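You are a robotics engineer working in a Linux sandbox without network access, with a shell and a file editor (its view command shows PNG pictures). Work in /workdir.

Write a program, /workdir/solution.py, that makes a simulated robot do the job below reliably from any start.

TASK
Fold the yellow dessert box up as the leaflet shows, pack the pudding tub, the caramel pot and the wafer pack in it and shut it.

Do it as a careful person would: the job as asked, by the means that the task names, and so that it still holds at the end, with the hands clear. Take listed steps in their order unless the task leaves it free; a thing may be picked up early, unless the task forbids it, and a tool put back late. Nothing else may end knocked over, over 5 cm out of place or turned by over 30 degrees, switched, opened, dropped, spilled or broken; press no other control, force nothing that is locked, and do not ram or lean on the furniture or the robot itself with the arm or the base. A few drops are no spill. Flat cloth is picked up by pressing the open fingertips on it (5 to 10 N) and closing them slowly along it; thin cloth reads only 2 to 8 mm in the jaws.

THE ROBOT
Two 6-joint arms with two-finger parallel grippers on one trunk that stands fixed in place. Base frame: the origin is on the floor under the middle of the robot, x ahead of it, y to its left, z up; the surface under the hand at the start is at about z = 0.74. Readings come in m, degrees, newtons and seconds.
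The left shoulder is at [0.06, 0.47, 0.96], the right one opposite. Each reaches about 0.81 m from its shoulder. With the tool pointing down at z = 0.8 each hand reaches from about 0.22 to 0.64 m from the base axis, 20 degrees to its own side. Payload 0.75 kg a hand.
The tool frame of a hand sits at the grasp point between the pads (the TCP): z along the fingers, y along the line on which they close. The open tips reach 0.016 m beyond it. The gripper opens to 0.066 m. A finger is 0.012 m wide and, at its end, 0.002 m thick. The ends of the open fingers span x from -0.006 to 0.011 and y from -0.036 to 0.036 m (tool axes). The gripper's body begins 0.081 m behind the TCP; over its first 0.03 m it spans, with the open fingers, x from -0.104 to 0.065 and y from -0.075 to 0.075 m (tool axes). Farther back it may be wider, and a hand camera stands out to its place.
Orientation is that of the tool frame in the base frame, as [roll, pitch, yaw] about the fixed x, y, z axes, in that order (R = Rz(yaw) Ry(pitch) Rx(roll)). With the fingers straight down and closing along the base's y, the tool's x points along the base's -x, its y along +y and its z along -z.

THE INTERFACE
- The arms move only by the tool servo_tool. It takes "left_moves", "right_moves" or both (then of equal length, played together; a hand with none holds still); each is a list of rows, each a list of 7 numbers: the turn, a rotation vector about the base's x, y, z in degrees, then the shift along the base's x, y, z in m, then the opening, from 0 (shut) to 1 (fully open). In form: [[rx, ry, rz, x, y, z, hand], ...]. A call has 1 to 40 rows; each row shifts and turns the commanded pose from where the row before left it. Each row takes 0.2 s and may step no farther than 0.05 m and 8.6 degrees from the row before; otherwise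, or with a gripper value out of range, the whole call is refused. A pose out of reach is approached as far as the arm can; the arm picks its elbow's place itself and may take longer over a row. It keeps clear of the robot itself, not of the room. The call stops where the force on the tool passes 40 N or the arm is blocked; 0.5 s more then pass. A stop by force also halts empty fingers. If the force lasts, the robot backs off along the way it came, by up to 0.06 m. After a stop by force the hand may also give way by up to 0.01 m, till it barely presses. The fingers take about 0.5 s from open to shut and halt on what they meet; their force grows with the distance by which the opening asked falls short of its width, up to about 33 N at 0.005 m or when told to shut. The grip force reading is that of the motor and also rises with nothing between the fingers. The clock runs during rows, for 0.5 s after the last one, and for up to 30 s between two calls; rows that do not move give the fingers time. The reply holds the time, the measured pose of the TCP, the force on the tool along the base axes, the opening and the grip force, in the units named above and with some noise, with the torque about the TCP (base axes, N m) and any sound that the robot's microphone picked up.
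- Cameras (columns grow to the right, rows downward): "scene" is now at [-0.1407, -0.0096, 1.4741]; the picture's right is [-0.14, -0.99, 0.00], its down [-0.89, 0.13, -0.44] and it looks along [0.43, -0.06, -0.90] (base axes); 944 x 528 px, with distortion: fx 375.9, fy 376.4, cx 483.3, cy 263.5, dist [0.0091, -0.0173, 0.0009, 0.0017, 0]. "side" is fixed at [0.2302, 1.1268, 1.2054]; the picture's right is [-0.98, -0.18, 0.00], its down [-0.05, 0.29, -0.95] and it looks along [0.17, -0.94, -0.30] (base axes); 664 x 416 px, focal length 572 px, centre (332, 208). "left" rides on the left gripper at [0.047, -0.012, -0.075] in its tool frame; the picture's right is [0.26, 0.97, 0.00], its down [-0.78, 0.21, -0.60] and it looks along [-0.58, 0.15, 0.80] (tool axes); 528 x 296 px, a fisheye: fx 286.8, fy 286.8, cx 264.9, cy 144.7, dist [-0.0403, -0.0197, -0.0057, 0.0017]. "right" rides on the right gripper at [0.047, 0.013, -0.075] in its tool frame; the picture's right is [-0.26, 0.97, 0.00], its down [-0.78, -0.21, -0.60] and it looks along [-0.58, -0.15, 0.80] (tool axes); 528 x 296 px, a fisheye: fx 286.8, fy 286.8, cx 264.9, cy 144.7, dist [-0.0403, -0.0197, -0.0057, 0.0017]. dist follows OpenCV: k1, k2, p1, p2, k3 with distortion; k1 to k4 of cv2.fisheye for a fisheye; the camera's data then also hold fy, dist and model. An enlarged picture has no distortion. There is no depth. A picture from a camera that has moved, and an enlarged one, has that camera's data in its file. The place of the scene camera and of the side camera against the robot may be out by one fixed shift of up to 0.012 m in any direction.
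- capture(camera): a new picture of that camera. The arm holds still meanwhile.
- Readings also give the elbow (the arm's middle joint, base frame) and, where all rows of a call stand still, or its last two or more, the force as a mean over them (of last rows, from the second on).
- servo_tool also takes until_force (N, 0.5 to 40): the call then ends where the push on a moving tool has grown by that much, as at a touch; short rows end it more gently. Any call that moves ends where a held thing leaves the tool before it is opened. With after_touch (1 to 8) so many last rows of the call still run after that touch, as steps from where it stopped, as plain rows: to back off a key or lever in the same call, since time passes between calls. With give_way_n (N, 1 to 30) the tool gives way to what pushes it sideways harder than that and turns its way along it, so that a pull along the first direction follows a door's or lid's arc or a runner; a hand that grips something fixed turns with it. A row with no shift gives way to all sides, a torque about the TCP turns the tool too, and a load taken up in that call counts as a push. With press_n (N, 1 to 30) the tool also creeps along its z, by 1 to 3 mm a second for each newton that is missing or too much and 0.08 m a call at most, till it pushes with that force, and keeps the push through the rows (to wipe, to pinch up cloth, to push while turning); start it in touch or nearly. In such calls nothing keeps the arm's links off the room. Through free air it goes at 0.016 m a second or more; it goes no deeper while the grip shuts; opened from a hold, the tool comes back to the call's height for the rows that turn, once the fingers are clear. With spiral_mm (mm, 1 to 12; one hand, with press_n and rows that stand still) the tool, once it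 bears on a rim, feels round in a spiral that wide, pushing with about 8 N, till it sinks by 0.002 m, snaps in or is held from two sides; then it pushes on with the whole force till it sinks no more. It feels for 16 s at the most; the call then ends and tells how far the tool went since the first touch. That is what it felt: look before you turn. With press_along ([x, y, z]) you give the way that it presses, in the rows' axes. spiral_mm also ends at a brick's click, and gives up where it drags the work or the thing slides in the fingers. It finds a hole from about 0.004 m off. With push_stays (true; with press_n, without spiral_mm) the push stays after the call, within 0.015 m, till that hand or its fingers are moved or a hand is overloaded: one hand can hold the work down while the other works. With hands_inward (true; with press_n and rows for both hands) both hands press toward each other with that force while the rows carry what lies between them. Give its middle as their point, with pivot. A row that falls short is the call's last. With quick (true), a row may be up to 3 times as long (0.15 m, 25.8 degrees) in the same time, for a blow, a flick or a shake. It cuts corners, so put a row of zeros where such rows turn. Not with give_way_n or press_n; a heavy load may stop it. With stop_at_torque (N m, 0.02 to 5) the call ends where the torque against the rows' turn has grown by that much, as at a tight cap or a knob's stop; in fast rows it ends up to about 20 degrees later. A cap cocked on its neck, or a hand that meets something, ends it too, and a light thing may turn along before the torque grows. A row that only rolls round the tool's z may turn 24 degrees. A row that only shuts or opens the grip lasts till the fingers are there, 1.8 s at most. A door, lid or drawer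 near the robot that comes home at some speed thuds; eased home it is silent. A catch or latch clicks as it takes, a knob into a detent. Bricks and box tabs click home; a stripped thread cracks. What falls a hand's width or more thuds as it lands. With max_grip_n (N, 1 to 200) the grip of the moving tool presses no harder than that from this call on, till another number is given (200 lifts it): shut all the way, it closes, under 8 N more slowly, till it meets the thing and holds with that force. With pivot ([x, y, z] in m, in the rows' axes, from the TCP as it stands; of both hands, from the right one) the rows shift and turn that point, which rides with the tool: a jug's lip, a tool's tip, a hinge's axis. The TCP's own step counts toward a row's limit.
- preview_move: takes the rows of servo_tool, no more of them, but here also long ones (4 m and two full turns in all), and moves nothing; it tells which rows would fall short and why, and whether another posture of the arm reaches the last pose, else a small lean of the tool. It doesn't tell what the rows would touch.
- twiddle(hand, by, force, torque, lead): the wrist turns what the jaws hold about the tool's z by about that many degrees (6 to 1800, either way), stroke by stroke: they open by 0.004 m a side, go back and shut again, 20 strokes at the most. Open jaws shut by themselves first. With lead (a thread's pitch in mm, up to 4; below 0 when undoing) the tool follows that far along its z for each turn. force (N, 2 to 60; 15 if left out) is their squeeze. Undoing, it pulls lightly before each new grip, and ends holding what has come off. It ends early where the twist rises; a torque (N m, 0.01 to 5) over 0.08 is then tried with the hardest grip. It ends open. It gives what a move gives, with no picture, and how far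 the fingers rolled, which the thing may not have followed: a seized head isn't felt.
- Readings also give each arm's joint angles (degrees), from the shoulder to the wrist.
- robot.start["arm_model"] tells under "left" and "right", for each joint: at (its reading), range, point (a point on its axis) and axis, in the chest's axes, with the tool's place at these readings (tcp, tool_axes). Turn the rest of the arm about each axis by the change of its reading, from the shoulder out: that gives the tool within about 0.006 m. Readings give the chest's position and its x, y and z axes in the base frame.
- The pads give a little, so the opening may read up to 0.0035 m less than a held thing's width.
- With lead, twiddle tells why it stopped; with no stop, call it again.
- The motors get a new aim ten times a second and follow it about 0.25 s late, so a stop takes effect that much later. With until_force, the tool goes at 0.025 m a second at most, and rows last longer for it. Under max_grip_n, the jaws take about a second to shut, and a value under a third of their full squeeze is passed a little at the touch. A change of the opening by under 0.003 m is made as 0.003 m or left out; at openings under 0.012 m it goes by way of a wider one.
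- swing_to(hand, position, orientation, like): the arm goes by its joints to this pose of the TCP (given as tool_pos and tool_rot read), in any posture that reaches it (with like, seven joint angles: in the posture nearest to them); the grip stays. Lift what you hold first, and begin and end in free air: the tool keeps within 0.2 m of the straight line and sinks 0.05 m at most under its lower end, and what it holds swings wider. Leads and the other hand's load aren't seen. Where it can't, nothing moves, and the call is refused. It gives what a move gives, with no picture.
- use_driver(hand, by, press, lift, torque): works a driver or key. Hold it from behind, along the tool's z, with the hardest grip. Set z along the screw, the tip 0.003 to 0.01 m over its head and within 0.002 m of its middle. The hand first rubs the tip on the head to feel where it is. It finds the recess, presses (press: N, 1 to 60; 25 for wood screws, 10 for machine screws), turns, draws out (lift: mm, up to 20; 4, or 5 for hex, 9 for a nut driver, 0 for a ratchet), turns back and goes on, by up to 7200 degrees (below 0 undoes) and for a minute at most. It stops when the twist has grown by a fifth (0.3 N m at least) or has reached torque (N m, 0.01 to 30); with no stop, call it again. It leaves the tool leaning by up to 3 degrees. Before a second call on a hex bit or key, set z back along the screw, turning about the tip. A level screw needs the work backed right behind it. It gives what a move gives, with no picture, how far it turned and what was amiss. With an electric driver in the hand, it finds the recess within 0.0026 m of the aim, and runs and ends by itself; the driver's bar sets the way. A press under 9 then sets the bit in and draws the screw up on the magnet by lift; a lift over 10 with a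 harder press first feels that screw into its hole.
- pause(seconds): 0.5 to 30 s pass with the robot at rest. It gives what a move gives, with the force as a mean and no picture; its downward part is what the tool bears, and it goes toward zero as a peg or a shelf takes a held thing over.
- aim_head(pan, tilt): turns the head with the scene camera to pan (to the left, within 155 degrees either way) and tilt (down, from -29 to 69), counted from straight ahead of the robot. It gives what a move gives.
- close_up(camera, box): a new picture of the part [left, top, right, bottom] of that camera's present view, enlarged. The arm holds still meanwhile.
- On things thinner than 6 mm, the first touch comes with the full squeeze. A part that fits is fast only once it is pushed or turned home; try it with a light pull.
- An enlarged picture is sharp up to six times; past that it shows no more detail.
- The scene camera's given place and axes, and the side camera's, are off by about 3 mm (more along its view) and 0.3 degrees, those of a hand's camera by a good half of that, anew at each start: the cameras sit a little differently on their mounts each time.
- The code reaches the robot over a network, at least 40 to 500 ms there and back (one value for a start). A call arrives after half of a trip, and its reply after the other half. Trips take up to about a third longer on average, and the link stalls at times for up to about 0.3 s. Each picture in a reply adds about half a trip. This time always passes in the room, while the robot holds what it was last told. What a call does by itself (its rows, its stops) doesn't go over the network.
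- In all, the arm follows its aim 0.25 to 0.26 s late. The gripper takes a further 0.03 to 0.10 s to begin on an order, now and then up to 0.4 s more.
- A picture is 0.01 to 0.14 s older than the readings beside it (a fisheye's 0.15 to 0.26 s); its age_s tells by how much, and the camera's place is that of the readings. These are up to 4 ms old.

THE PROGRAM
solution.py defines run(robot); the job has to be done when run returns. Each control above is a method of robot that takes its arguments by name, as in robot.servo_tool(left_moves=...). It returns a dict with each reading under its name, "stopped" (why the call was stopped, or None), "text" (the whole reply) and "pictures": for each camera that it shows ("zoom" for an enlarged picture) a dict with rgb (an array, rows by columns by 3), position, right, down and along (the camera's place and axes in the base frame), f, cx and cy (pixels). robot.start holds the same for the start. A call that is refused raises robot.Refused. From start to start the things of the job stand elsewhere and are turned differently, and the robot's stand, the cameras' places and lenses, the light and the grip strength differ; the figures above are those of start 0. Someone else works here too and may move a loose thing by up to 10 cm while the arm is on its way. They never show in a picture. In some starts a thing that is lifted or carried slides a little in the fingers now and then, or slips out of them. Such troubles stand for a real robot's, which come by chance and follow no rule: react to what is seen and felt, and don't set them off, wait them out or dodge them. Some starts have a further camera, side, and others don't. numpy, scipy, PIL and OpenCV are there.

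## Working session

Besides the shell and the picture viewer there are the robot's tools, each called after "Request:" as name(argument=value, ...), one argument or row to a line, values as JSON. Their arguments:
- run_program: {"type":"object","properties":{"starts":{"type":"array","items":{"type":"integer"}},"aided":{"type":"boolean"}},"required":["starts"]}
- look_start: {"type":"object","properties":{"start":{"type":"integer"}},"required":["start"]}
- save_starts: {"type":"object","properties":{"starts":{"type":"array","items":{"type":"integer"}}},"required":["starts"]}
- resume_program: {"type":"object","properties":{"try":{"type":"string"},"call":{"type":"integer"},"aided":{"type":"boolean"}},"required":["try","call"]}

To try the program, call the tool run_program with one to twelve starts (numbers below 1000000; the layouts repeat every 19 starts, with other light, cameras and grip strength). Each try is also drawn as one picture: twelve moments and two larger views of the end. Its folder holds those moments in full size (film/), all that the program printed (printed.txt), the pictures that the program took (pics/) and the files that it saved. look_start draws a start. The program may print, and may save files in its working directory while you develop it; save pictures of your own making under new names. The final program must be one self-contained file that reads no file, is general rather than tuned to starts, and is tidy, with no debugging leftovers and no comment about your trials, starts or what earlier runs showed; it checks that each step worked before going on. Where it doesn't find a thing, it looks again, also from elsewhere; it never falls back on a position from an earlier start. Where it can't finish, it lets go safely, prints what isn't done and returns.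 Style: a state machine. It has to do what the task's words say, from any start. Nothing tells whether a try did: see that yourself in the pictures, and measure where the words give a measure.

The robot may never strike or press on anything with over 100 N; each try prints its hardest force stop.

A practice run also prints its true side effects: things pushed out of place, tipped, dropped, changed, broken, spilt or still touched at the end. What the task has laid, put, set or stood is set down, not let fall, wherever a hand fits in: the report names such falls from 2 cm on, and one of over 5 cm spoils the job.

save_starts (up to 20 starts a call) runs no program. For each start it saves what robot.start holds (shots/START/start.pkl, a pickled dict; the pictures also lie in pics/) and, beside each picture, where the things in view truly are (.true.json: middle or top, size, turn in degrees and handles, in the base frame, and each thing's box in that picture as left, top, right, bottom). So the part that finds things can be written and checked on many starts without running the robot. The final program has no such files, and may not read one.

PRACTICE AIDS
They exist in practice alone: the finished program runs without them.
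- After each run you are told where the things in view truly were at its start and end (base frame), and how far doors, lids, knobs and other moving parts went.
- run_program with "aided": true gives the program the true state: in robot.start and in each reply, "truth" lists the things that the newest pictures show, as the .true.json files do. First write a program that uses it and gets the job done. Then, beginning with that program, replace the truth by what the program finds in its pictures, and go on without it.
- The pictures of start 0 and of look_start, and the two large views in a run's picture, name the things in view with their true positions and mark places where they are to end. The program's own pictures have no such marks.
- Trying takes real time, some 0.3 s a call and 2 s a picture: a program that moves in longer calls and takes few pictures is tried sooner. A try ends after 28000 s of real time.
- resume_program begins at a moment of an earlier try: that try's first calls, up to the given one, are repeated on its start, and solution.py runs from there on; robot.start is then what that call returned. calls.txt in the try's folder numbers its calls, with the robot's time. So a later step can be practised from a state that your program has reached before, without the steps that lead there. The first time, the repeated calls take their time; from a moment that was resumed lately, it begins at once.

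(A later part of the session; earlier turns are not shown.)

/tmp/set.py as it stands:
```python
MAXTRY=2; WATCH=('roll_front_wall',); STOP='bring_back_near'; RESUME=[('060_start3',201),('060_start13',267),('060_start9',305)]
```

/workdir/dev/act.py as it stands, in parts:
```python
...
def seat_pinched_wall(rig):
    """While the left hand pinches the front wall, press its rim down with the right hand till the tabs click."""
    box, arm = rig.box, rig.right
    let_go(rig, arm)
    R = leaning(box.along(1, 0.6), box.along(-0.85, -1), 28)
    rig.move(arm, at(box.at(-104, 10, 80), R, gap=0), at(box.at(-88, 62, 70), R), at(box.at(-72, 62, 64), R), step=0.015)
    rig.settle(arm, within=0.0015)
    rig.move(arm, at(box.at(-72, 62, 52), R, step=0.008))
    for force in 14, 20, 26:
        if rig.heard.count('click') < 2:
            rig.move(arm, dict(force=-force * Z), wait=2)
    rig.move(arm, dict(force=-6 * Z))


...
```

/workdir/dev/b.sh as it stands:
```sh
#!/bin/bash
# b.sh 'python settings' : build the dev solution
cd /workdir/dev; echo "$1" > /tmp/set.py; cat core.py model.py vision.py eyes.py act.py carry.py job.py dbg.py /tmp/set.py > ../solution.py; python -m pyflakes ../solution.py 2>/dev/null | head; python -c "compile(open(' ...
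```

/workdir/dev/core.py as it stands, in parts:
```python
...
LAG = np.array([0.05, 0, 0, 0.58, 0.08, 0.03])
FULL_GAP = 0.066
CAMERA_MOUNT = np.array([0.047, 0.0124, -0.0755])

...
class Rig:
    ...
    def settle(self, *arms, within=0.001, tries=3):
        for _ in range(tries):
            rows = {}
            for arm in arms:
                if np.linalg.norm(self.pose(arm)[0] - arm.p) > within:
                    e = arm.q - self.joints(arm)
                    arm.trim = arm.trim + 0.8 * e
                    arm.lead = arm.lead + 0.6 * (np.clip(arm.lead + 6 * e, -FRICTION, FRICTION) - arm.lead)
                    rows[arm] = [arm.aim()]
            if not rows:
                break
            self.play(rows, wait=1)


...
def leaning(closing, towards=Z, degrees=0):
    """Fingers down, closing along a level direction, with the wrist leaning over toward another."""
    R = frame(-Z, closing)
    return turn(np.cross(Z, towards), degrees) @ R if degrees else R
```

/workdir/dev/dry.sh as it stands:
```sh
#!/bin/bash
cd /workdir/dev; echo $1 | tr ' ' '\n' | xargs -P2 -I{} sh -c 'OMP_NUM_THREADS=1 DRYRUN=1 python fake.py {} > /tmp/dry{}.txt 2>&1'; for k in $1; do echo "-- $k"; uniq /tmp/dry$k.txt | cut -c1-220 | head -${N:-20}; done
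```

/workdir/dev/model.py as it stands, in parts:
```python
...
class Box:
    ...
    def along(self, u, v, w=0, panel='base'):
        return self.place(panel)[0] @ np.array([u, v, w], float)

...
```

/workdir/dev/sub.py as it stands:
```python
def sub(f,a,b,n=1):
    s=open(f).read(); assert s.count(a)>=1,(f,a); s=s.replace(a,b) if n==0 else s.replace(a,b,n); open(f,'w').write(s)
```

```bash
cd /workdir/dev; cat carry.py dbg.py fake.py off.py
```

```text
SLOTS = {'wafer pack': (47, -8), 'caramel pot': (-1, -22), 'pudding tub': (-51, -2)}


def hand_points(gap):
    """Points on the fingers and on the body of a hand, in its tool frame."""
    fingers = [(0.0025 + x * min(0.0055 + 0.34 * d, 0.027), s * (gap / 2 + y * min(0.002 + 0.37 * d, 0.021)), 0.016 - d)
               for d in np.arange(0, 0.09, 0.006) for x in (-1, -0.5, 0, 0.5, 1) for y in (0, 1) for s in (-1, 1)]
    blocks = (((-0.03, 0.035), (-0.075, 0.075), (-0.102, -0.081)), ((-0.104, -0.03), (-0.024, 0.024), (-0.15, -0.095)),
              ((0.035, 0.065), (-0.03, 0.03), (-0.1, -0.066)))
    body = [p for block in blocks for p in itertools.product(*(np.linspace(a, b, int((b - a) / 0.012) + 2) for a, b in block))]
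    return np.array(fingers + body)


class Transfer:
    """Moving one of the three things with the left hand."""

    def __init__(self, rig, name):
        self.rig, self.arm, self.name = rig, rig.left, name
        self.solid, self.place = GOODS[name], rig.goods[name]
        self.obstacles = np.vstack([rig.box.surface()] + [GOODS[other].surface(place) for other, place in rig.goods.items() if other != name])
        self.tree = cKDTree(self.obstacles)
        stance, self.lift = self.solid.stance(self.place.lying)
        self.righting = turn(Z, self.place.yaw) @ stance.T @ turn(Z, -self.place.yaw)
        self.hands = {gap: hand_points(gap) for gap in (min(self.solid.width + more, FULL_GAP) for more in (0.026, 0.014))}
        self.grip_point = tip() - 0.006 * Z * self.place.lying
        self.grip_height = self.solid.height / 2 if self.place.lying else 0.009

    def taking(self, R, foot=None, **more):
        foot = self.place.foot if foot is None else foot
        return at(foot + (self.lift if self.place.lying else self.grip_height) * Z, R, self.grip_point, **more)

    def putting(self, R, foot, **more):
        return at(foot + self.grip_height * Z, R, self.grip_point, **more)

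    def clearance(self, pose, gap):
        points = self.hands[gap] @ pose['R'].T + pose['p']
        ground = np.where(points[:, 0] < 0.205, 0.845, self.rig.floor(points, 0.006))
        return min(self.tree.query(points[points[:, 2] > ground + 0.012], distance_upper_bound=0.012)[0].min(), 0.012,
                   0.012 * ((points[:, 2] - ground).min() > 0.002))

    def joints(self, pose, near=None):
        """The joint angles for a pose if it is well within reach, else None."""
        chain = self.arm.chain
        if chain.slack(pose['p'], pose['R']) < 0.008:
            return None
        q, miss = chain.posture(pose['p'], pose['R']) if near is None else chain.solve(pose['p'], pose['R'], near, 100)
        return q if miss < 1e-4 and abs(q[5]) < 2.9 and abs(q[3]) < 1.6 and 0.35 < q[4] < 2.1 else None

    def grasps(self, choices):
        """Of the choices (cost, tool axes, anything), those that the hand has room and reach for, the best first."""
        rated = [(cost + 4000 * (0.012 - room) + 500 * (FULL_GAP - gap), R, gap, more) for cost, R, more in choices for gap in self.hands
                 if (room := self.clearance(self.taking(R), gap)) > 0.004]
        for _, R, gap, more in sorted(rated, key=lambda r: r[0]):
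            if (q := self.joints(self.taking(R))) is not None:
                yield R, gap, q, more

    def spots(self):
        """Free places on the board or the table beyond the room that the folding takes, the nearest first."""
        rig, radius = self.rig, self.solid.radius
        spots = level_grid(np.arange(0.29, 0.56, 0.01), np.arange(rig.room() + radius + 0.012, 0.42, 0.01), 0).reshape(-1, 3)
        spots[:, 2], local = rig.floor(spots), rig.on_board(spots)
        outside = (np.abs(local) - BOARD_HALF).max(1)
        firm = (outside < -radius - 0.005) | ((local[:, 1] > BOARD_HALF[1] + 0.055) & (np.abs(local[:, 0]) < BOARD_HALF[0] - 0.02))
        free = cKDTree(self.obstacles[:, :2]).query(spots[:, :2])[0]
        cost = np.linalg.norm(spots - self.place.foot, axis=1) + 3 * np.maximum(radius + 0.04 - free, 0) + 0.03 * (outside > 0)
        good = firm & (local[:, 1] < rig.table_end - radius - 0.02) & (free > radius + 0.02)
        return spots[good][cost[good].argsort()]

    def set_aside(self):
        """Stand the thing on a free spot; False if there is no way to."""
        yaw, choices = self.place.yaw, []
        for closing in range(0, 360, 15) if self.solid.round and not self.place.lying else (yaw + 90, yaw - 90):
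            for lean in (45, 38, 52) if self.place.lying else (0, 12, -12, 24, -24, 34, -34):
                towards = turn(Z, yaw if self.place.lying else closing + 90) @ X
                choices.append((abs(lean - 45 * self.place.lying), leaning(turn(Z, closing) @ X, towards, lean), None))
        spots = self.spots()
        for R, gap, q, _ in itertools.islice(self.grasps(choices), 6):
            for spot, swivel in itertools.product(np.vstack([spots[:5], spots[5:150:5]]), (0, -30, 30, -60, 60, -90, 90)):
                end = self.putting(turn(Z, swivel) @ self.righting @ R, spot)
                if self.clearance(end, min(self.hands)) > 0.01 and self.joints(end, q) is not None:
                    self.move(R, gap, spot, end['R'])
                    return True
        return False

    def pack(self):
        """Stand the thing in its place in the tray; False if there is no way to."""
        if self.place.lying:
            return False
        box, choices = self.rig.box, []
        foot = box.at(*SLOTS[self.name], 3)
        for flip in 1, -1:
            R = leaning(box.along(0, flip), box.along(-1, 0), 8) if self.solid.round else leaning(box.along(-flip, 0), box.along(0, 1), 10)
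            if self.joints(self.putting(R, foot)) is not None:
                swivels = range(-90, 91, 15) if self.solid.round else [(self.place.yaw - box.yaw) % 180 + k for k in (-270, -90, 90)]
                choices += [(abs(swivel) / 10 + 3 * (flip < 0), turn(Z, swivel) @ R, R) for swivel in swivels if abs(swivel) < 150]
        for R, gap, q, R_end in self.grasps(choices):
            if self.joints(self.putting(R_end, foot), q) is not None:
                self.move(R, gap, foot, R_end)
                return True
        return False

    def move(self, R, gap, foot, R_end):
        self.take(R, gap)
        origin, R = self.place.foot, self.arm.R
        try:
            self.carry(origin, foot, R_end)
        except Setback:
            if self.holds():
                self.carry(self.arm.p + self.arm.R @ self.grip_point - self.grip_height * Z, origin, R)
            raise
        finally:
            self.release()
        self.rig.goods[self.name] = self.place._replace(foot=foot, lying=False, yaw=self.place.yaw + np.degrees(log_rot(R_end @ R.T)[2]))

    def holds(self):
        return self.solid.width - 0.013 < self.rig.gap(self.arm) < self.solid.width + 0.004

    def take(self, R, gap):
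        """Look once more from just above the thing, and take it by its sides."""
        rig, arm = self.rig, self.arm
        over = self.height_near(self.place.foot, self.place.foot[2] + self.lift + self.solid.radius) - self.place.foot[2] + 0.015
        rig.go(arm, self.taking(R, self.place.foot + over * Z + 0.012 * R[:, 0], gap=FULL_GAP), height=0.12, wait=4)
        seen = rig.find_again(rig.hand_picture(arm), self.name, 0.012)
        if not seen or np.linalg.norm(seen.foot - self.place.foot) > 0.012:
            del rig.goods[self.name]
            raise Setback(f'the {self.name} is no longer where it was')
        if not self.solid.round:
            R = turn(Z, (seen.yaw - self.place.yaw + 90) % 180 - 90) @ R
        self.place = seen
        rig.move(arm, self.taking(R, seen.foot + (over - 0.012) * Z, gap=gap))
        rig.settle(arm)
        rig.move(arm, self.taking(R), step=0.012)
        rig.settle(arm, within=0.0015)
        rig.move(arm, dict(gap=0, rows=1), wait=4, max_grip_n=5)
        arm.load = self.name

    def height_near(self, point, least):
        near = np.linalg.norm((self.obstacles - point)[:, :2], axis=1) < self.solid.radius + 0.035
        return self.obstacles[near, 2].max(initial=least)

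    def carry(self, start, end, R_end):
        """Carry the thing as low as what stands along the way allows, and set it down."""
        rig, arm, R = self.rig, self.arm, self.arm.R
        if not self.holds():
            raise Setback(f'the fingers missed the {self.name}')
        shares, swivel = np.linspace(0, 1, int(np.linalg.norm(end - start) / 0.02) + 2), log_rot(R_end @ R.T)
        feet = start + shares[:, None] * (end - start)
        heights = [self.height_near(foot, rig.floor(foot, 0.06)) + 0.012 + 0.02 * self.place.lying for foot in feet]
        feet[:, 2] = [max(heights[max(i - 1, 0):i + 2]) for i in range(len(feet))]
        rig.move(arm, *[self.putting(exp_rot(swivel * t) @ R, foot) for t, foot in zip(shares, feet)], step=0.022)
        rig.settle(arm)
        rig.move(arm, self.putting(R_end, end - 0.001 * Z), step=0.01, wait=1)
        rig.settle(arm, within=0.002, tries=2)

    def release(self):
        arm = self.arm
        arm.load = None
        self.rig.move(arm, dict(gap=self.solid.width + 0.009, rows=1), dict(rows=4), dict(p=arm.p - 0.03 * arm.R[:, 2], step=0.012))


import pickle, os, time, sys
np.set_printoptions(precision=1, suppress=True, linewidth=200)
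DRY=bool(os.environ.get('DRYRUN')); WATCH=(); STOP=None; RESUME=None; CAM='scene'; AID=False; FRESH=True; MAXTRY=99; CHUNK=99; CALLS=(); SIDE=None; CROP={'roll_front_wall':(-100,100,15,130),'raise_back_wall':(-130,130,-285,-40)}
SH={'right side':'Sn','left side':'Sf','right front ear':'FEn','left front ear':'FEf','right back ear':'BEn','left back ear':'BEf','front wall':'F','wall top':'T','inner wall':'I','back wall':'B','lid':'L','lid flap':'Fl','right lid wing':'Wn','left lid wing':'Wf'}
PN={'Sn':('side',-1),'Sf':('side',1),'FEn':('front ear',-1),'FEf':('front ear',1),'BEn':('back ear',-1),'BEf':('back ear',1),'F':'front','T':'rim','I':'inner','B':'back','L':'lid','Fl':'flap','Wn':('wing',-1),'Wf':('wing',1)}
NP={v:k for k,v in PN.items()}
def truth(r): return {t['name'].replace('yellow dessert box ',''):t for t in r.get('truth',[])}
def LOG(*a):
    with open('log.txt','a') as f: print(*a,file=f)
def packview(v): return dict(v.__dict__,rgb=cv2.imencode('.png',np.uint8(v.rgb))[1])
def _grid(x,y,z,h=0.006):
    g=np.stack(np.meshgrid(*[np.linspace(a,b,int((b-a)/h)+2) for a,b in(x,y,z)],indexing='ij'),-1); m=np.ones(g.shape[:3],bool); m[1:-1,1:-1,1:-1]=0; return g[m]
BODY=np.vstack([_grid(*b) for b in(((-.03,.035),(-.075,.075),(-.102,-.081)),((-.03,.03),(-.03,.03),(-.24,-.1)),((-.104,-.03),(-.024,.024),(-.15,-.095)),((.035,.065),(-.03,.03),(-.1,-.066)))])
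def fingers(gap,d0=0):
    P=[]
    for d in np.arange(d0,0.097,0.005):
        w=0.0055+min(d*.34,.0215)-.007*(d>.072); t=0.002+min(d*.37,.019)
        for x in np.linspace(-w,w,5):
            for y in(0,t/2,t): P+=[(0.0025+x,s*(gap/2+y),0.016-d) for s in(1,-1)]
    return np.array(P)
def cloud(arm,q,gap,d0=0):
    p,R,pts,_=arm.chain.links(q); fa=[]
    for a,b in((pts[2],pts[4]),):
        d=unit(b-a); e=unit(np.cross(d,Z)); f=np.cross(d,e)
        fa+=[a+(b-a)*t+0.032*(np.cos(k)*e+np.sin(k)*f) for t in np.linspace(0,1.08,30) for k in np.arange(12)*np.pi/6]
    return np.vstack([BODY@R.T+p,fa]),fingers(gap,d0)@R.T+p
_PC={}; SIGNS=np.array(list(itertools.product((-1,1),repeat=6))); PHMAX=float(os.environ.get("PH",30))
def boxcloud(box):
    out=[];nm=[]
    for k,(_,_,_,poly) in PANELS.items():
        if k not in _PC:
            poly=np.array(poly,np.float32); g=_grid(*zip(poly.min(0),poly.max(0)),(0,0.1),4); g=g[g[:,2]==0]; _PC[k]=np.array([p for p in g if cv2.pointPolygonTest(poly,(float(p[0]),float(p[1])),True)>=-.5])/1000
        R,t=box.place(k); out.append(_PC[k]@R.T+t); nm+=[k]*len(_PC[k])
    return np.vstack(out),nm

class Dev(Job):
    side_ok=True
    def __init__(s,robot):
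        s.robot=robot; RESUME or super().__init__(robot); s.n=0; s.T={}; s.seen={}; s.worst={}; s.last=None; s.inwatch=False; s.t0=time.time(); s.T.update(truth(robot.start)); s.bias=np.zeros(2)
        if RESUME:
            ds=[]
            for run,n in RESUME:
                with open(f'/workdir/runs/{run}/snap.pkl','rb') as f:
                    while (d:=pickle.load(f))['n']!=n: pass
                ds.append(d)
            if DRY: d=next(d for d,(run,n) in zip(ds,RESUME) if run.endswith('start'+sys.argv[1]))
            else: d=min(ds,key=lambda d:np.abs(np.subtract(d['reading']['left_joint angles']+d['reading']['right_joint angles']+[d['reading']['time']],robot.start['left_joint angles']+robot.start['right_joint angles']+[robot.start['time']])).sum())
            d['tries']=collections.Counter() if FRESH else d['tries']
            def obj(c,d): o=c.__new__(c); o.__dict__.update(d); return o
            s.__dict__.update(d); s.box=Box(**d['box']); s.calibration=obj(Calibration,d['calibration']); s.scene=obj(View,d['scene'])
            s.board=Place(*d['board']); s.goods={k:Place(*v) for k,v in d['goods'].items()}
            for h in('left','right'): a=obj(Arm,d[h]); a.chain=obj(Chain,a.chain); a.nominal=obj(Chain,a.nominal); setattr(s,h,a)
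            s.pics={k:dict(v,rgb=np.zeros((296,528,3))) for k,v in d['pics'].items()}; robot.start['pictures']=dict(robot.start.get('pictures') or {},**s.pics); s.t0=time.time()
        else: s.pics={k:dict(v,rgb=None) for k,v in robot.start['pictures'].items() if k!='scene'}
    def snap(s):
        if not s.board: return
        d={k:v for k,v in s.__dict__.items() if k not in('robot','last')}; d['reading']={k:v for k,v in s.reading.items() if k!='pictures'}
        d.update(box=s.box.__dict__,calibration=s.calibration.__dict__,scene=dict(s.scene.__dict__,rgb=None),board=tuple(s.board),goods={k:tuple(v) for k,v in s.goods.items()})
        for a in s.left,s.right: d[a.name]=dict(a.__dict__,path=None,chain=a.chain.__dict__,nominal=a.nominal.__dict__)
        with open('snap.pkl','ab') as f: pickle.dump(d,f)
    def call(s,tool,**k):
        s.n+=1; r=super().call(tool,**k)
        if r.get('pictures') and 'truth' in r: s.seen=truth(r); s.T.update(s.seen)
        if s.state in CALLS and tool=='servo_tool':
            for a in s.left,s.right:
                if a.name+'_moves' in k:
                    q=s.joints(a)-a.offset; qt=a.nominal.solve(*a.told,q)[0]
                    LOG(f'     c{s.n}',a.name[0],len(k[a.name+'_moves']),np.degrees(q).round().astype(int),'told-q',np.degrees(qt-q),'F',np.round(r[a.name+'_contact_force']).astype(int),[l[:200] for l in r['text'].split('\n') if not re.match(r'(left_|right_|time|chest|head)',l)][:3])
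        for h in re.findall(r'heard: (.*)',r['text']): LOG('   ~',s.n,h[:100])
        if r['stopped'] or 'out of reach' in r['text']:
            LOG('   !',s.n,(r['stopped'] or [l for l in r['text'].split('\n') if 'out of reach' in l][0][:300]).split(';')[0].split('(the read')[0].replace('the force on the tool passed its limit at','').replace('stopped in ',''),*[s.err(a) for a in(s.left,s.right) if not a.parked and 'left the' not in str(r['stopped'])])
            if 'left the' not in str(r['stopped']):
                for l in r['text'].split('\n'):
                    if re.search('back|touch|block',l): LOG('    ',l[:330])
        return r
    def truebox(s):
        b=s.seen.get('yellow dessert box')
        return b and Box(*b['centre'][:2],b['yaw']%360-180,{k:np.nan for k in HINGES}|{PN[SH[k]]:t['now'] for k,t in s.seen.items() if k in SH and 'now' in t})
    def withdraw(s):
        super().withdraw(); s.snap()
    def step(s):
        if s.state==STOP: s.state='done'; return
        st=s.state; super().step()
        if DRY:
            w=[f'{a}:{k}={v[0]*1000:.0f}{v[1]}' for (a,k),v in s.worst.items() if v[0]<(0.008 if k in('hand','deck','reach') else 0.004)]
            if w: print('HIT',st,' '.join(w))
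            s.worst={}
    def attempt(s,what,limit=4):
        k=super().attempt(what,min(limit,MAXTRY+2*what.startswith(('slide','fold wing','clear')))); k and LOG('>',what,k); return k
    def close_up(s,*a,**k): s.last=super().close_up(*a,**k); return s.last
    def look_at_box(s):
        if DRY: return
        guess=s.box; n=s.n; t=time.process_time()
        try: super().look_at_box()
        finally:
            b=s.box; tb=s.truebox(); f=lambda k:f'{NP[k]}={b.bends[k]:.0f}'+(f'/{tb.bends[k]:.0f}' if tb and abs(tb.bends[k]-b.bends[k])>3 else '')
            LOG(f'[{n}] {s.state} {b.x:.3f} {b.y:.3f} {b.yaw:.1f}',f'd{np.array([b.x-tb.x,b.y-tb.y])*1000-s.bias}' if tb and np.abs(np.array([b.x-tb.x,b.y-tb.y])*1000-s.bias).max()>2 else '',*map(f,s.loose),*[f'({NP[k]}{v:.0f})' for k,v in tb.bends.items() if k not in s.loose and abs(v-b.bends[k])>13] if tb else '')
            with open('looks.pkl','ab') as f: pickle.dump(('box',n,s.state,packview(s.last),guess.__dict__,list(s.loose),tb and tb.__dict__,s.bias,s.seen),f)
    def tell(s,k,p):
        t=s.seen.get(k); return f'{k[:3]}({p.foot[0]:.3f},{p.foot[1]:.3f}{",L" if p.lying else ""}) s{p.score:.2f}'+(f' d{(p.foot[:2]-t["centre"][:2])*1000-s.bias}' if t else '')
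    def look_at_goods(s):
        if DRY:
            if not s.goods: s.goods={k:Place(np.r_[t['centre'][:2],t['foot_top_z'][0]],90 if t['tilt']>45 else t['yaw'],t['tilt']>45,1) for k,t in s.T.items() if k in GOODS}
            return
        old={k:p.foot for k,p in s.goods.items()}; super().look_at_goods()
        new=[s.tell(k,p) for k,p in s.goods.items() if k not in old or np.linalg.norm(p.foot-old[k])>0.002 or s.state=='pack']+[k+' MISSING' for k in GOODS if k not in s.goods]
        if new:
            LOG('    ',*new)
            with open('looks.pkl','ab') as f: pickle.dump(('goods',s.n,s.state,packview(s.last),s.box.__dict__,tuple(s.board),s.table_end,s.bias,s.seen),f)
    def find_again(s,view,name,reach=0.016):
        if DRY: return s.goods[name]
        p=super().find_again(view,name,reach)
        if view.fisheye:
            LOG('     hand:',p and f'{s.tell(name,p)} moved{(p.foot-s.goods[name].foot)[:2]*1000}')
            with open('looks.pkl','ab') as f: pickle.dump(('hand',s.n,name,packview(view),tuple(s.goods[name]),s.bias,s.seen),f)
        return p
    def search_blank(s):
        if not DRY: return super().search_blank()
        b=s.T['yellow dessert box']; s.box=Box(*b['centre'][:2],b['yaw']%360-180); s.scene=View(s.robot.start['pictures']['scene'])
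    def calibrate(s):
        if DRY: return
        super().calibrate(); b=s.T.get('yellow dessert box'); c=s.calibration
        if b: s.bias=(np.array([s.box.x,s.box.y])-b['centre'][:2])*1000
        LOG('   cal bias',s.bias,'res',len(c.log),max(c.log),)
    def look_at_board(s):
        if DRY: t=s.T['white prep board']; s.board=Place(np.r_[t['centre'][:2],TABLE_TOP],t['yaw']+90,False,1); s.table_end=0.58; return
        super().look_at_board(); t=s.seen.get('white prep board'); LOG(f'   board {s.board.foot[:2]*1000} {s.board.yaw:.1f} s{s.board.score:.2f} end {s.table_end:.3f}',(s.board.foot[:2]-t['centre'][:2])*1000-s.bias if t else '')
    def err(s,a):
        p,R=s.pose(a); r=s.reading
        return f"{a.name[0]}@{s.box.measure(a.p+a.R@tip()).round().astype(int)} e{np.round((p-a.p)*1000).astype(int)} F{np.round(r[a.name+'_contact_force']).astype(int)} g{1000*s.gap(a):.1f}"
    def play(s,aims,wait=0,**o):
        n=max(map(len,aims.values()))
        if s.state in WATCH and not o.get('quick') and n>CHUNK and not DRY:
            for i in range(0,n,CHUNK):
                for a in aims: a.q,a.p,a.R,a.force,a.gap=a.path[min(i+CHUNK,len(a.path))-1] if a.path and len(aims[a])>1 else (a.q,a.p,a.R,a.force,a.gap)
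                s.play({a:v[i:i+CHUNK] or v[-1:] for a,v in aims.items()},wait if i+CHUNK>=n else 0,**o)
            return
        super().play(aims,wait,**o)
        if DRY:
            for a in aims:
                if len(aims[a])>1: s.check(a)
        elif s.state in WATCH and not o.get('quick') and max(map(len,aims.values()))>1:
            c=CROP.get(s.state); Eyes.close_up(s,np.array([s.box.at(u,v,h) for u in c[:2] for v in c[2:] for h in(0,70)]) if c else s.box.corners()); tb=s.truebox()
            if SIDE and s.side_ok:
                try: s.robot.close_up(camera='side',box=SIDE); s.n+=1
                except s.robot.Refused: s.side_ok=False; s.n+=1
            LOG(f'   .{s.n}',*[s.err(a) for a in(s.left,s.right) if not a.parked],f'box {tb.x:.3f} {tb.y:.3f} {tb.yaw:.0f}' if tb else '',*[f'{NP[k]}{v:.0f}' for k,v in tb.bends.items() if k in s.loose and v==v] if tb else '')
    def check(s,arm):
        o=s.left if arm is s.right else s.right; O=cKDTree(np.vstack(cloud(o,o.q,o.gap))); BC=None
        if s.box: bc,nm=boxcloud(s.box); BC=cKDTree(bc)
        else: return
        G={k:cKDTree(GOODS[k].surface(p)) for k,p in s.goods.items() if not(arm.load or s.state in('pack','clear_space'))}
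        for q,p,R,f,g in arm.path:
            body,fi=cloud(arm,q,g,0.06); al=np.vstack([body,fingers(g)@R.T+p]); d,i=BC.query(np.vstack([body,fi]),distance_upper_bound=0.02); j=d.argmin()
            vals={'hand':O.query(al,distance_upper_bound=0.02)[0].min(),'board':body[:,2].min()-BOARD_TOP-0.01,'deck':np.maximum(al[:,0]-0.19,al[:,2]-0.833).min(),
                  'reach':arm.chain.slack(p,R)+0.003,'lim':np.degrees(np.minimum(q-arm.chain.limits[:,0],arm.chain.limits[:,1]-q)[[0,1,3,4,5]].min())/1000,'wrist':np.degrees(q[4])/1000-0.015}
            _,_,pts,ax=arm.chain.links(q); J=np.vstack([cross(ax,p-pts).T,ax.T]); A=np.linalg.inv(J.T)[:3]*(FRICTION*STIFFNESS)
            ph=np.linalg.norm(SIGNS@A.T+f,axis=1).max(); vals['FORCE']=(PHMAX-ph)/1000+0.004
            if os.environ.get('TRACE')==s.state: print(s.n,arm.name[0],np.degrees(q).round(),'slack %.0f ph %.0f'%(1000*arm.chain.slack(p,R),ph),s.box.measure(p).round())
            for k,t in G.items(): vals[k[:3]]=t.query(al,distance_upper_bound=0.02)[0].min()-0.004
            if d[j]<1: vals[NP.get(nm[i[j]],'base')]=d[j]
            for k,v in vals.items():
                key=(arm.name[0],k); s.worst[key]=min(s.worst.get(key,(1,)),(v,'@%d,%d,%d'%tuple(s.box.measure(p))))
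if DRY: Transfer.holds=lambda s:True; Rig.gap=lambda s,a:max(a.gap,0.009)
def run(robot):
    j=Dev(robot); j.work(); LOG('END',j.state,j.n,round(time.time()-j.t0)); print(j.state,j.n,{k:v for k,v in j.tries.items() if v>1})
"""dry run: python fake.py START [run n]"""
import sys,os,pickle,json,runpy,numpy as np
from scipy.spatial.transform import Rotation as Rot
st=int(sys.argv[1]); os.makedirs(f'/tmp/fake{st}',exist_ok=True); os.chdir(f'/tmp/fake{st}')
[os.remove(f) for f in('snap.pkl','log.txt') if os.path.exists(f)]
M=runpy.run_path('/workdir/solution.py')
class Refused(Exception): pass
class Fake:
    Refused=Refused
    def __init__(s):
        s.start=pickle.load(open(f'/workdir/shots/{st}/start.pkl','rb')); T={}; s.Refused=Refused
        for c in('scene','side','left','right'):
            T.update({t['name']:t for t in json.load(open(f'/workdir/shots/{st}/pics/000_{c}.true.json'))['things']})
        s.start['truth']=list(T.values()); s.r=dict(s.start); s.ch={h:M['Chain'](s.start,h) for h in('left','right')}
        s.q={h:c.home.copy() for h,c in s.ch.items()}; s.cmd={h:c.pose(c.home+c.give(c.home,np.zeros(3))) for h,c in s.ch.items()}; s.t=0
        if M['RESUME']:
            s.full=s.start; s.start={k:v for k,v in s.start.items() if k not in('arm_model','pictures')}; b=M['Dev'](s)
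            for a in(b.left,b.right): s.q[a.name]=a.q-a.offset; s.cmd[a.name]=a.told
    def put(s,h):
        c=s.ch[h]; s.q[h],e=c.solve(*s.cmd[h],s.q[h]); q=s.q[h]-c.give(s.q[h],np.zeros(3)); p,R=c.pose(q)
        s.r.update({h+'_tool_pos':p.tolist(),h+'_tool_rot':Rot.from_matrix(R).as_euler('xyz',degrees=True).tolist(),h+'_joint angles':np.insert(np.degrees(q),2,0).tolist()}); return e
    def rep(s,**k): return dict(s.r,**dict(dict(pictures={},text='',stopped=None),**k))
    def swing_to(s,hand,position,orientation,like):
        s.q[hand]=np.radians(np.delete(like,2)); s.cmd[hand]=(np.array(position),Rot.from_euler('xyz',orientation,degrees=True).as_matrix()); s.put(hand); return s.rep()
    def servo_tool(s,**k):
        for h in('left','right'):
            for r in k.get(h+'_moves',[]):
                m=3 if k.get('quick') else 1; assert np.linalg.norm(r[:3])<8.6*m and np.linalg.norm(r[3:6])<0.05*m and 0<=r[6]<=1,r
                p,R=s.cmd[h]; s.cmd[h]=(p+r[3:6],Rot.from_rotvec(r[:3],degrees=True).as_matrix()@R); e=s.put(h); s.r[h+'_opening']=r[6]*.066
                if e>0.002: print('FAKE: reach',h,round(e,4),np.round(np.degrees(s.q[h])))
        return s.rep()
    def close_up(s,camera,box): return dict(pictures={'zoom':s.r['pictures']['scene']},text='',stopped=None)
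    def capture(s,camera): return dict(pictures={camera:s.r['pictures'][camera]},text='',stopped=None)
    def pause(s,seconds): return s.rep()
    def aim_head(s,pan,tilt): return s.rep()
M['run'](Fake())
"""offline helpers: records from looks.pkl"""
import pickle,glob,cv2,numpy as np,os,sys
src=''.join(open(f'/workdir/dev/{f}.py').read() for f in('core','model','vision','eyes','act','carry','job')); exec(src)
np.set_printoptions(precision=1,suppress=True,linewidth=200)
def unpack(d):
    v=View.__new__(View); v.__dict__.update(d); v.rgb=np.float32(cv2.imdecode(d['rgb'],1)); return v
def records(pat,kind):
    for f in sorted(glob.glob(f'/workdir/runs/{pat}/looks.pkl')):
        with open(f,'rb') as h:
            while True:
                try: r=pickle.load(h)
                except EOFError: break
                if r[0]==kind: yield f.split('/')[-2],r
```

```bash
cd /workdir/dev; ./b.sh "RESUME=[('060_start3',201),('060_start13',267),('060_start9',305)]"; N=30 PH=42 ./dry.sh "3 13"; cat /workdir/runs/060_start3/log.txt | tail -20 | cut -c1-200; cat /workdir/runs/060_start13/log.txt | tail -12 | cut -c1-200
```

```text
-- 3
HIT roll_front_wall l:FORCE=1@30,54,19
HIT roll_front_wall r:hand=2@-75,54,65
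HIT fold_wings l:FORCE=1@0,-3,16
HIT fold_wings l:FORCE=1@0,-3,16 r:Fl=0@-68,-161,100
HIT fold_wings l:FORCE=1@0,-3,16
HIT fold_wings l:FORCE=1@0,-3,16 r:Fl=0@68,-161,100
HIT bring_tray_near l:T=2@-6,16,16 l:F=2@-8,25,16
HIT shut_lid r:Fl=0@2,-82,125 r:L=0@2,-82,65 l:Fl=1@0,62,70
The box is folded, packed and shut.
done 468 {'seat the tabs': 2, 'fold wing -1': 2, 'fold wing 1': 2}
-- 13
HIT fold_wings l:FORCE=-0@0,-3,16
HIT fold_wings l:FORCE=-0@0,-3,16 r:Fl=0@-68,-161,100
HIT fold_wings l:FORCE=-0@0,-3,16
HIT fold_wings l:FORCE=-0@0,-3,16 r:Fl=0@68,-161,100
HIT bring_tray_near l:T=2@-10,35,16 l:I=1@-6,17,16 l:F=1@-8,26,16
HIT pack l:FORCE=0@44,0,85
HIT pack l:FORCE=1@0,-22,72
HIT pack l:FORCE=3@-11,-22,101
HIT shut_lid r:Fl=0@2,-82,125 r:L=0@2,-85,68 l:Fl=1@0,62,70
The box is folded, packed and shut.
done 533 {'seat the tabs': 2, 'fold wing -1': 2, 'fold wing 1': 2, 'clear space': 2}
   cal bias [ 1.1 -1.4] res 17 5.3
   board [446.9 -40.4] 0.0 s0.79 end 0.625 
[99] calibrate_again 0.410 -0.070 1.7  Sn=0 Sf=0
[111] prime_side 0.411 -0.068 -0.3  Sn=1 Sf=7
[125] fold_sides 0.405 -0.067 0.8  Sn=77 Sf=6
[136] fold_sides 0.397 -0.067 0.2  Sn=76 Sf=75
[153] fold_back_ears 0.394 -0.067 0.2 d[2.5 0. ] Sn=55/61 Sf=68 BEf=76 BEn=76
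[161] bring_front_near 0.398 -0.047 0.2  Sn=60 Sf=65 BEf=75 BEn=75
[178] fold_front_ears 0.389 -0.050 0.3  Sn=60 Sf=66 FEf=72 FEn=71 BEf=75 BEn=75
[187] stand_far_side 0.387 -0.054 0.3  Sn=60 Sf=79 FEf=72 FEn=71 BEf=75 BEn=75
[201] raise_front_wall 0.387 -0.053 0.0 d[2.  0.1] Sn=75 Sf=74 FEf=70 FEn=74 BEf=75 BEn=75 F=38 T=10/0 I=0
[217] roll_front_wall 0.386 -0.050 1.9  Sn=80 Sf=83 FEf=58 FEn=106 BEf=74 BEn=75 F=50 T=65/51 I=55
> roll the inner wall 1
   ! 226 stopped in row 10 (left hand): the force on the tool passed its limit at 40 N (the readings are from after the stop); the commanded pose is now the measured one
[230] roll_front_wall 0.388 -0.052 1.9  Sn=80 Sf=81 FEf=57 FEn=106 BEf=74 BEn=75 F=51 T=62/51 I=47
> roll the inner wall 2
   ! 239 stopped in row 11 (left hand): the force on the tool passed its limit at 40 N (the readings are from after the stop); the commanded pose is now the measured one
> recover 1
[243] roll_front_wall 0.389 -0.054 1.9  Sn=80 Sf=81 FEf=57 FEn=106 BEf=74 BEn=75 F=51 T=60/51 I=47
END roll_front_wall 244 761
[230] fold_front_ears 0.394 -0.052 -1.1  Sn=68 Sf=63 FEf=69 FEn=74 BEf=77 BEn=80
[238] stand_far_side 0.391 -0.056 -1.0  Sn=68 Sf=79 FEf=67 FEn=74 BEf=77 BEn=80
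[251] raise_front_wall 0.391 -0.058 -2.1  Sn=77 Sf=72 FEf=68 FEn=75 BEf=78 BEn=80 F=40 T=5/1 I=2
[267] roll_front_wall 0.394 -0.056 -1.2 d[ 3.  -0.2] Sn=81 Sf=84 FEf=91 FEn=110 BEf=78 BEn=80 F=49 T=87/51 I=29
> roll the inner wall 1
   ! 276 stopped in row 10 (left hand): the force on the tool passed its limit at 40 N (the readings are from after the stop); the commanded pose is now the measured one
[280] roll_front_wall 0.398 -0.062 -2.3  Sn=80 Sf=83 FEf=92 FEn=110 BEf=77 BEn=79 F=49 T=87/52 I=21
> roll the inner wall 2
   ! 289 stopped in row 14 (left hand): the force on the tool passed its limit at 40 N (the readings are from after the stop); the commanded pose is now the measured one
> recover 1
[293] roll_front_wall 0.401 -0.064 -2.1 d[ 2.2 -0.4] Sn=81 Sf=84 FEf=92 FEn=114 BEf=77 BEn=79 F=49 T=89 I=22
END roll_front_wall 294 874
```

```bash
cd /workdir/dev; cat sub.py; python - <<'E'
from sub import sub
sub('act.py',"R = leaning(box.along(1, 0.6), box.along(-0.85, -1), 28)","R = leaning(box.along(1, 0.8), box.along(-1, -0.9), 33)")
E
./b.sh "RESUME=[('060_start3',201),('060_start13',267),('060_start9',305)]; STOP='bring_back_near'"; N=30 PH=42 ./dry.sh "3 13"
```

```text
def sub(f,a,b,n=1):
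    s=open(f).read(); assert s.count(a)>=1,(f,a); s=s.replace(a,b) if n==0 else s.replace(a,b,n); open(f,'w').write(s)
-- 3
HIT roll_front_wall l:FORCE=1@30,54,19
HIT roll_front_wall r:hand=7@-76,54,65
The box is folded, packed and shut.
done 260 {'seat the tabs': 2}
-- 13
The box is folded, packed and shut.
done 281 {'seat the tabs': 2}
```

```bash
cd /workdir/dev; python - <<'E'
from sub import sub
sub('core.py',"arm.trim = arm.trim + 0.8 * e","arm.trim = np.clip(arm.trim + 0.8 * e, -MOST_TRIM, MOST_TRIM)")
sub('core.py',"FULL_GAP = 0.066\n","MOST_TRIM = np.radians([1.2, 1, 1, 3, 2, 3])\nFULL_GAP = 0.066\n")
E
./b.sh "RESUME=[('060_start3',201),('060_start13',267),('060_start9',305)]; WATCH=('roll_front_wall','shut_lid'); MAXTRY=2
_step=Dev.step
def step(s):
    if s.state=='bring_back_near' and s.n<290: s.state='done'; return
    _step(s)
Dev.step=step"; N=30 PH=42 ./dry.sh "3 9"
```

```text
-- 3
HIT roll_front_wall l:FORCE=1@30,54,19
HIT roll_front_wall r:hand=7@-76,54,65
The box is folded, packed and shut.
done 260 {'seat the tabs': 2}
-- 9
HIT bring_tray_near l:T=1@-7,25,16
HIT shut_lid r:Fl=0@2,-84,66 r:L=0@2,-87,69 l:Fl=1@0,62,70
The box is folded, packed and shut.
done 450 {}
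```

Request:
resume_program(
  try="060_start3",
  call=201,
  aided=true,
)

```text
start 3: the program ran to its end; ended at 528 s after 59 calls; force stops 0; side effects: none; picture: runs/063_start3/film.png
truly, at the start (base frame, m): yellow dessert box middle [0.445, -0.038, 0.757], turned -179.0 degrees; pudding tub middle [0.307, 0.147, 0.772], turned -135.0 degrees; yellow dessert box inside top [0.445, -0.04, 0.759], turned -179.0 degrees; caramel pot middle [0.568, 0.239, 0.772], turned 138.0 degrees; wafer pack middle [0.409, 0.225, 0.772], turned 167.0 degrees; yellow dessert box right side middle [0.329, -0.039, 0.757], turned to 0.0 degrees (shut 90.0, open 0.0); yellow dessert box right back ear middle [0.33, -0.13, 0.757], turned to 0.0 degrees (shut 90.0, open 0.0); yellow dessert box back wall middle [0.446, -0.129, 0.757], turned to -0.0 degrees (shut 90.0, open 0.0); yellow dessert box right front ear middle [0.328, 0.053, 0.757], turned to -0.0 degrees (shut 90.0, open 0.0); white prep board middle [0.445, -0.04, 0.748], turned -89.0 degrees; yellow dessert box right lid wing middle [0.342, -0.218, 0.757], turned to 0.0 degrees (shut 90.0, open 0.0); yellow dessert box front wall middle [0.444, 0.053, 0.757], turned to -0.0 degrees (shut 90.0, open 0.0); yellow dessert box wall top middle [0.444, 0.08, 0.757], turned to -0.0 degrees (shut 90.0, open 0.0); yellow dessert box lid middle [0.447, -0.214, 0.757], turned to 0.0 degrees (shut 90.0, open 0.0); yellow dessert box inner wall middle [0.443, 0.107, 0.757], turned to 0.0 degrees (shut 90.0, open 0.0); yellow dessert box left side middle [0.561, -0.037, 0.757], turned to 0.0 degrees (shut 90.0, open 0.0)
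truly, at the end (base frame, m): yellow dessert box middle [0.398, -0.032, 0.758], turned -177.0 degrees; pudding tub middle [0.317, 0.229, 0.772], turned -136.0 degrees; yellow dessert box inside top [0.398, -0.033, 0.759], turned -177.0 degrees; caramel pot middle [0.568, 0.239, 0.772], turned 138.0 degrees; wafer pack middle [0.409, 0.225, 0.772], turned 167.0 degrees; yellow dessert box lid flap middle [0.412, -0.288, 0.758], turned to 0.2 degrees (shut 90.0, open 0.0); yellow dessert box right lid wing middle [0.303, -0.216, 0.758], turned to 0.1 degrees (shut 90.0, open 0.0); yellow dessert box lid middle [0.408, -0.208, 0.758], turned to 0.1 degrees (shut 90.0, open 0.0); yellow dessert box left lid wing middle [0.512, -0.205, 0.76], turned to 9.4 degrees (shut 90.0, open 0.0); yellow dessert box right back ear middle [0.329, -0.113, 0.786], turned to 59.4 degrees (shut 90.0, open 0.0); yellow dessert box back wall middle [0.403, -0.122, 0.758], turned to -0.3 degrees (shut 90.0, open 0.0); yellow dessert box left back ear middle [0.472, -0.097, 0.787], turned to 75.3 degrees (shut 90.0, open 0.0); yellow dessert box wall top middle [0.392, 0.066, 0.797], turned to 48.8 degrees (shut 90.0, open 0.0); yellow dessert box inner wall middle [0.393, 0.045, 0.811], turned to 56.1 degrees (shut 90.0, open 0.0); yellow dessert box front wall middle [0.393, 0.051, 0.776], turned to 48.5 degrees (shut 90.0, open 0.0); yellow dessert box right side middle [0.301, -0.037, 0.781], turned to 78.0 degrees (shut 90.0, open 0.0)
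truly, parts that move: yellow dessert box right side turns from 90 (shut) to 0 (open) degrees: 0 at the start, 0 to 145.3 on the way, 78 at the end; yellow dessert box right back ear turns from 90 (shut) to 0 (open) degrees: 0 at the start, -23.7 to 145.7 on the way, 59.4 at the end; yellow dessert box back wall turns from 90 (shut) to 0 (open) degrees: -0 at the start, -0.6 to 1.6 on the way, -0.3 at the end; yellow dessert box right front ear turns from 90 (shut) to 0 (open) degrees: -0 at the start, -23.7 to 135.8 on the way, 76.9 at the end; yellow dessert box right lid wing turns from 90 (shut) to 0 (open) degrees: 0 at the start, 0 to 0.1 on the way, 0.1 at the end; yellow dessert box front wall turns from 90 (shut) to 0 (open) degrees: -0 at the start, -0 to 90.7 on the way, 48.5 at the end; yellow dessert box wall top turns from 90 (shut) to 0 (open) degrees: -0 at the start, -0 to 96.7 on the way, 48.8 at the end; yellow dessert box lid turns from 90 (shut) to 0 (open) degrees: 0 at the start, 0 to 2.8 on the way, 0.1 at the end
seat_tabs: the box does not look as it should
seat_tabs: the box does not look as it should
seat_tabs: the box does not look as it should
Not done: seat tabs and all that follows (2 tries to recover were not enough).
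seat_tabs 260 {'recover': 3}
```

Request:
resume_program(
  try="060_start9",
  call=305,
  aided=true,
)

```text
start 9: the program ran to its end; ended at 995 s after 158 calls; force stops 0; side effects: none; picture: runs/064_start9/film.png
truly, at the start (base frame, m): yellow dessert box middle [0.4, -0.078, 0.757], turned 180.0 degrees; pudding tub middle [0.28, 0.188, 0.772], turned 103.0 degrees; yellow dessert box inside top [0.4, -0.08, 0.759], turned 180.0 degrees; caramel pot middle [0.554, 0.21, 0.772], turned -40.0 degrees; wafer pack middle [0.472, 0.264, 0.772], turned -11.0 degrees; yellow dessert box inner wall middle [0.4, 0.067, 0.757], turned to 0.0 degrees (shut 90.0, open 0.0); yellow dessert box wall top middle [0.4, 0.04, 0.757], turned to -0.0 degrees (shut 90.0, open 0.0); yellow dessert box right side middle [0.284, -0.078, 0.757], turned to 0.0 degrees (shut 90.0, open 0.0); yellow dessert box front wall middle [0.4, 0.012, 0.757], turned to -0.0 degrees (shut 90.0, open 0.0); yellow dessert box right front ear middle [0.284, 0.014, 0.757], turned to -0.0 degrees (shut 90.0, open 0.0); yellow dessert box right back ear middle [0.285, -0.169, 0.757], turned to 0.0 degrees (shut 90.0, open 0.0); white prep board middle [0.4, -0.08, 0.748], turned -90.0 degrees; yellow dessert box left front ear middle [0.516, 0.014, 0.757], turned to -0.0 degrees (shut 90.0, open 0.0); yellow dessert box back wall middle [0.4, -0.169, 0.757], turned to -0.0 degrees (shut 90.0, open 0.0); yellow dessert box right lid wing middle [0.295, -0.257, 0.757], turned to 0.0 degrees (shut 90.0, open 0.0); yellow dessert box lid middle [0.4, -0.255, 0.757], turned to 0.0 degrees (shut 90.0, open 0.0)
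truly, at the end (base frame, m): yellow dessert box middle [0.39, 0.008, 0.757], turned 180.0 degrees; pudding tub middle [0.34, 0.004, 0.775], turned 101.0 degrees; yellow dessert box inside top [0.39, 0.006, 0.759], turned 180.0 degrees; caramel pot middle [0.391, -0.014, 0.775], turned -39.0 degrees; wafer pack middle [0.439, -0.006, 0.775], turned 90.0 degrees; yellow dessert box wall top middle [0.39, 0.072, 0.806], turned to 87.2 degrees (shut 90.0, open 0.0); yellow dessert box right front ear middle [0.328, 0.072, 0.782], turned to 89.6 degrees (shut 90.0, open 0.0); yellow dessert box front wall middle [0.39, 0.075, 0.782], turned to 89.4 degrees (shut 90.0, open 0.0); yellow dessert box inner wall middle [0.39, 0.068, 0.782], turned to 91.9 degrees (shut 90.0, open 0.0); yellow dessert box lid flap middle [0.39, 0.063, 0.783], turned to 85.8 degrees (shut 90.0, open 0.0); yellow dessert box right back ear middle [0.325, -0.055, 0.782], turned to 89.6 degrees (shut 90.0, open 0.0); white prep board middle [0.4, -0.079, 0.748], turned -90.0 degrees; yellow dessert box back wall middle [0.39, -0.06, 0.782], turned to 87.5 degrees (shut 90.0, open 0.0); yellow dessert box left back ear middle [0.455, -0.056, 0.782], turned to 89.4 degrees (shut 90.0, open 0.0)
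truly, parts that move: yellow dessert box inner wall turns from 90 (shut) to 0 (open) degrees: 0 at the start, 0 to 92.9 on the way, 91.9 at the end; yellow dessert box wall top turns from 90 (shut) to 0 (open) degrees: -0 at the start, -0 to 87.2 on the way, 87.2 at the end; yellow dessert box right side turns from 90 (shut) to 0 (open) degrees: 0 at the start, 0 to 89.7 on the way, 89.7 at the end; yellow dessert box front wall turns from 90 (shut) to 0 (open) degrees: -0 at the start, -0 to 89.4 on the way, 89.4 at the end; yellow dessert box right front ear turns from 90 (shut) to 0 (open) degrees: -0 at the start, -0 to 89.6 on the way, 89.6 at the end; yellow dessert box right back ear turns from 90 (shut) to 0 (open) degrees: 0 at the start, 0 to 92 on the way, 89.6 at the end; yellow dessert box left front ear turns from 90 (shut) to 0 (open) degrees: -0 at the start, -0 to 89.6 on the way, 89.6 at the end; yellow dessert box back wall turns from 90 (shut) to 0 (open) degrees: -0 at the start, -0 to 90.6 on the way, 87.5 at the end
The box is folded, packed and shut.
done 463 {}
```

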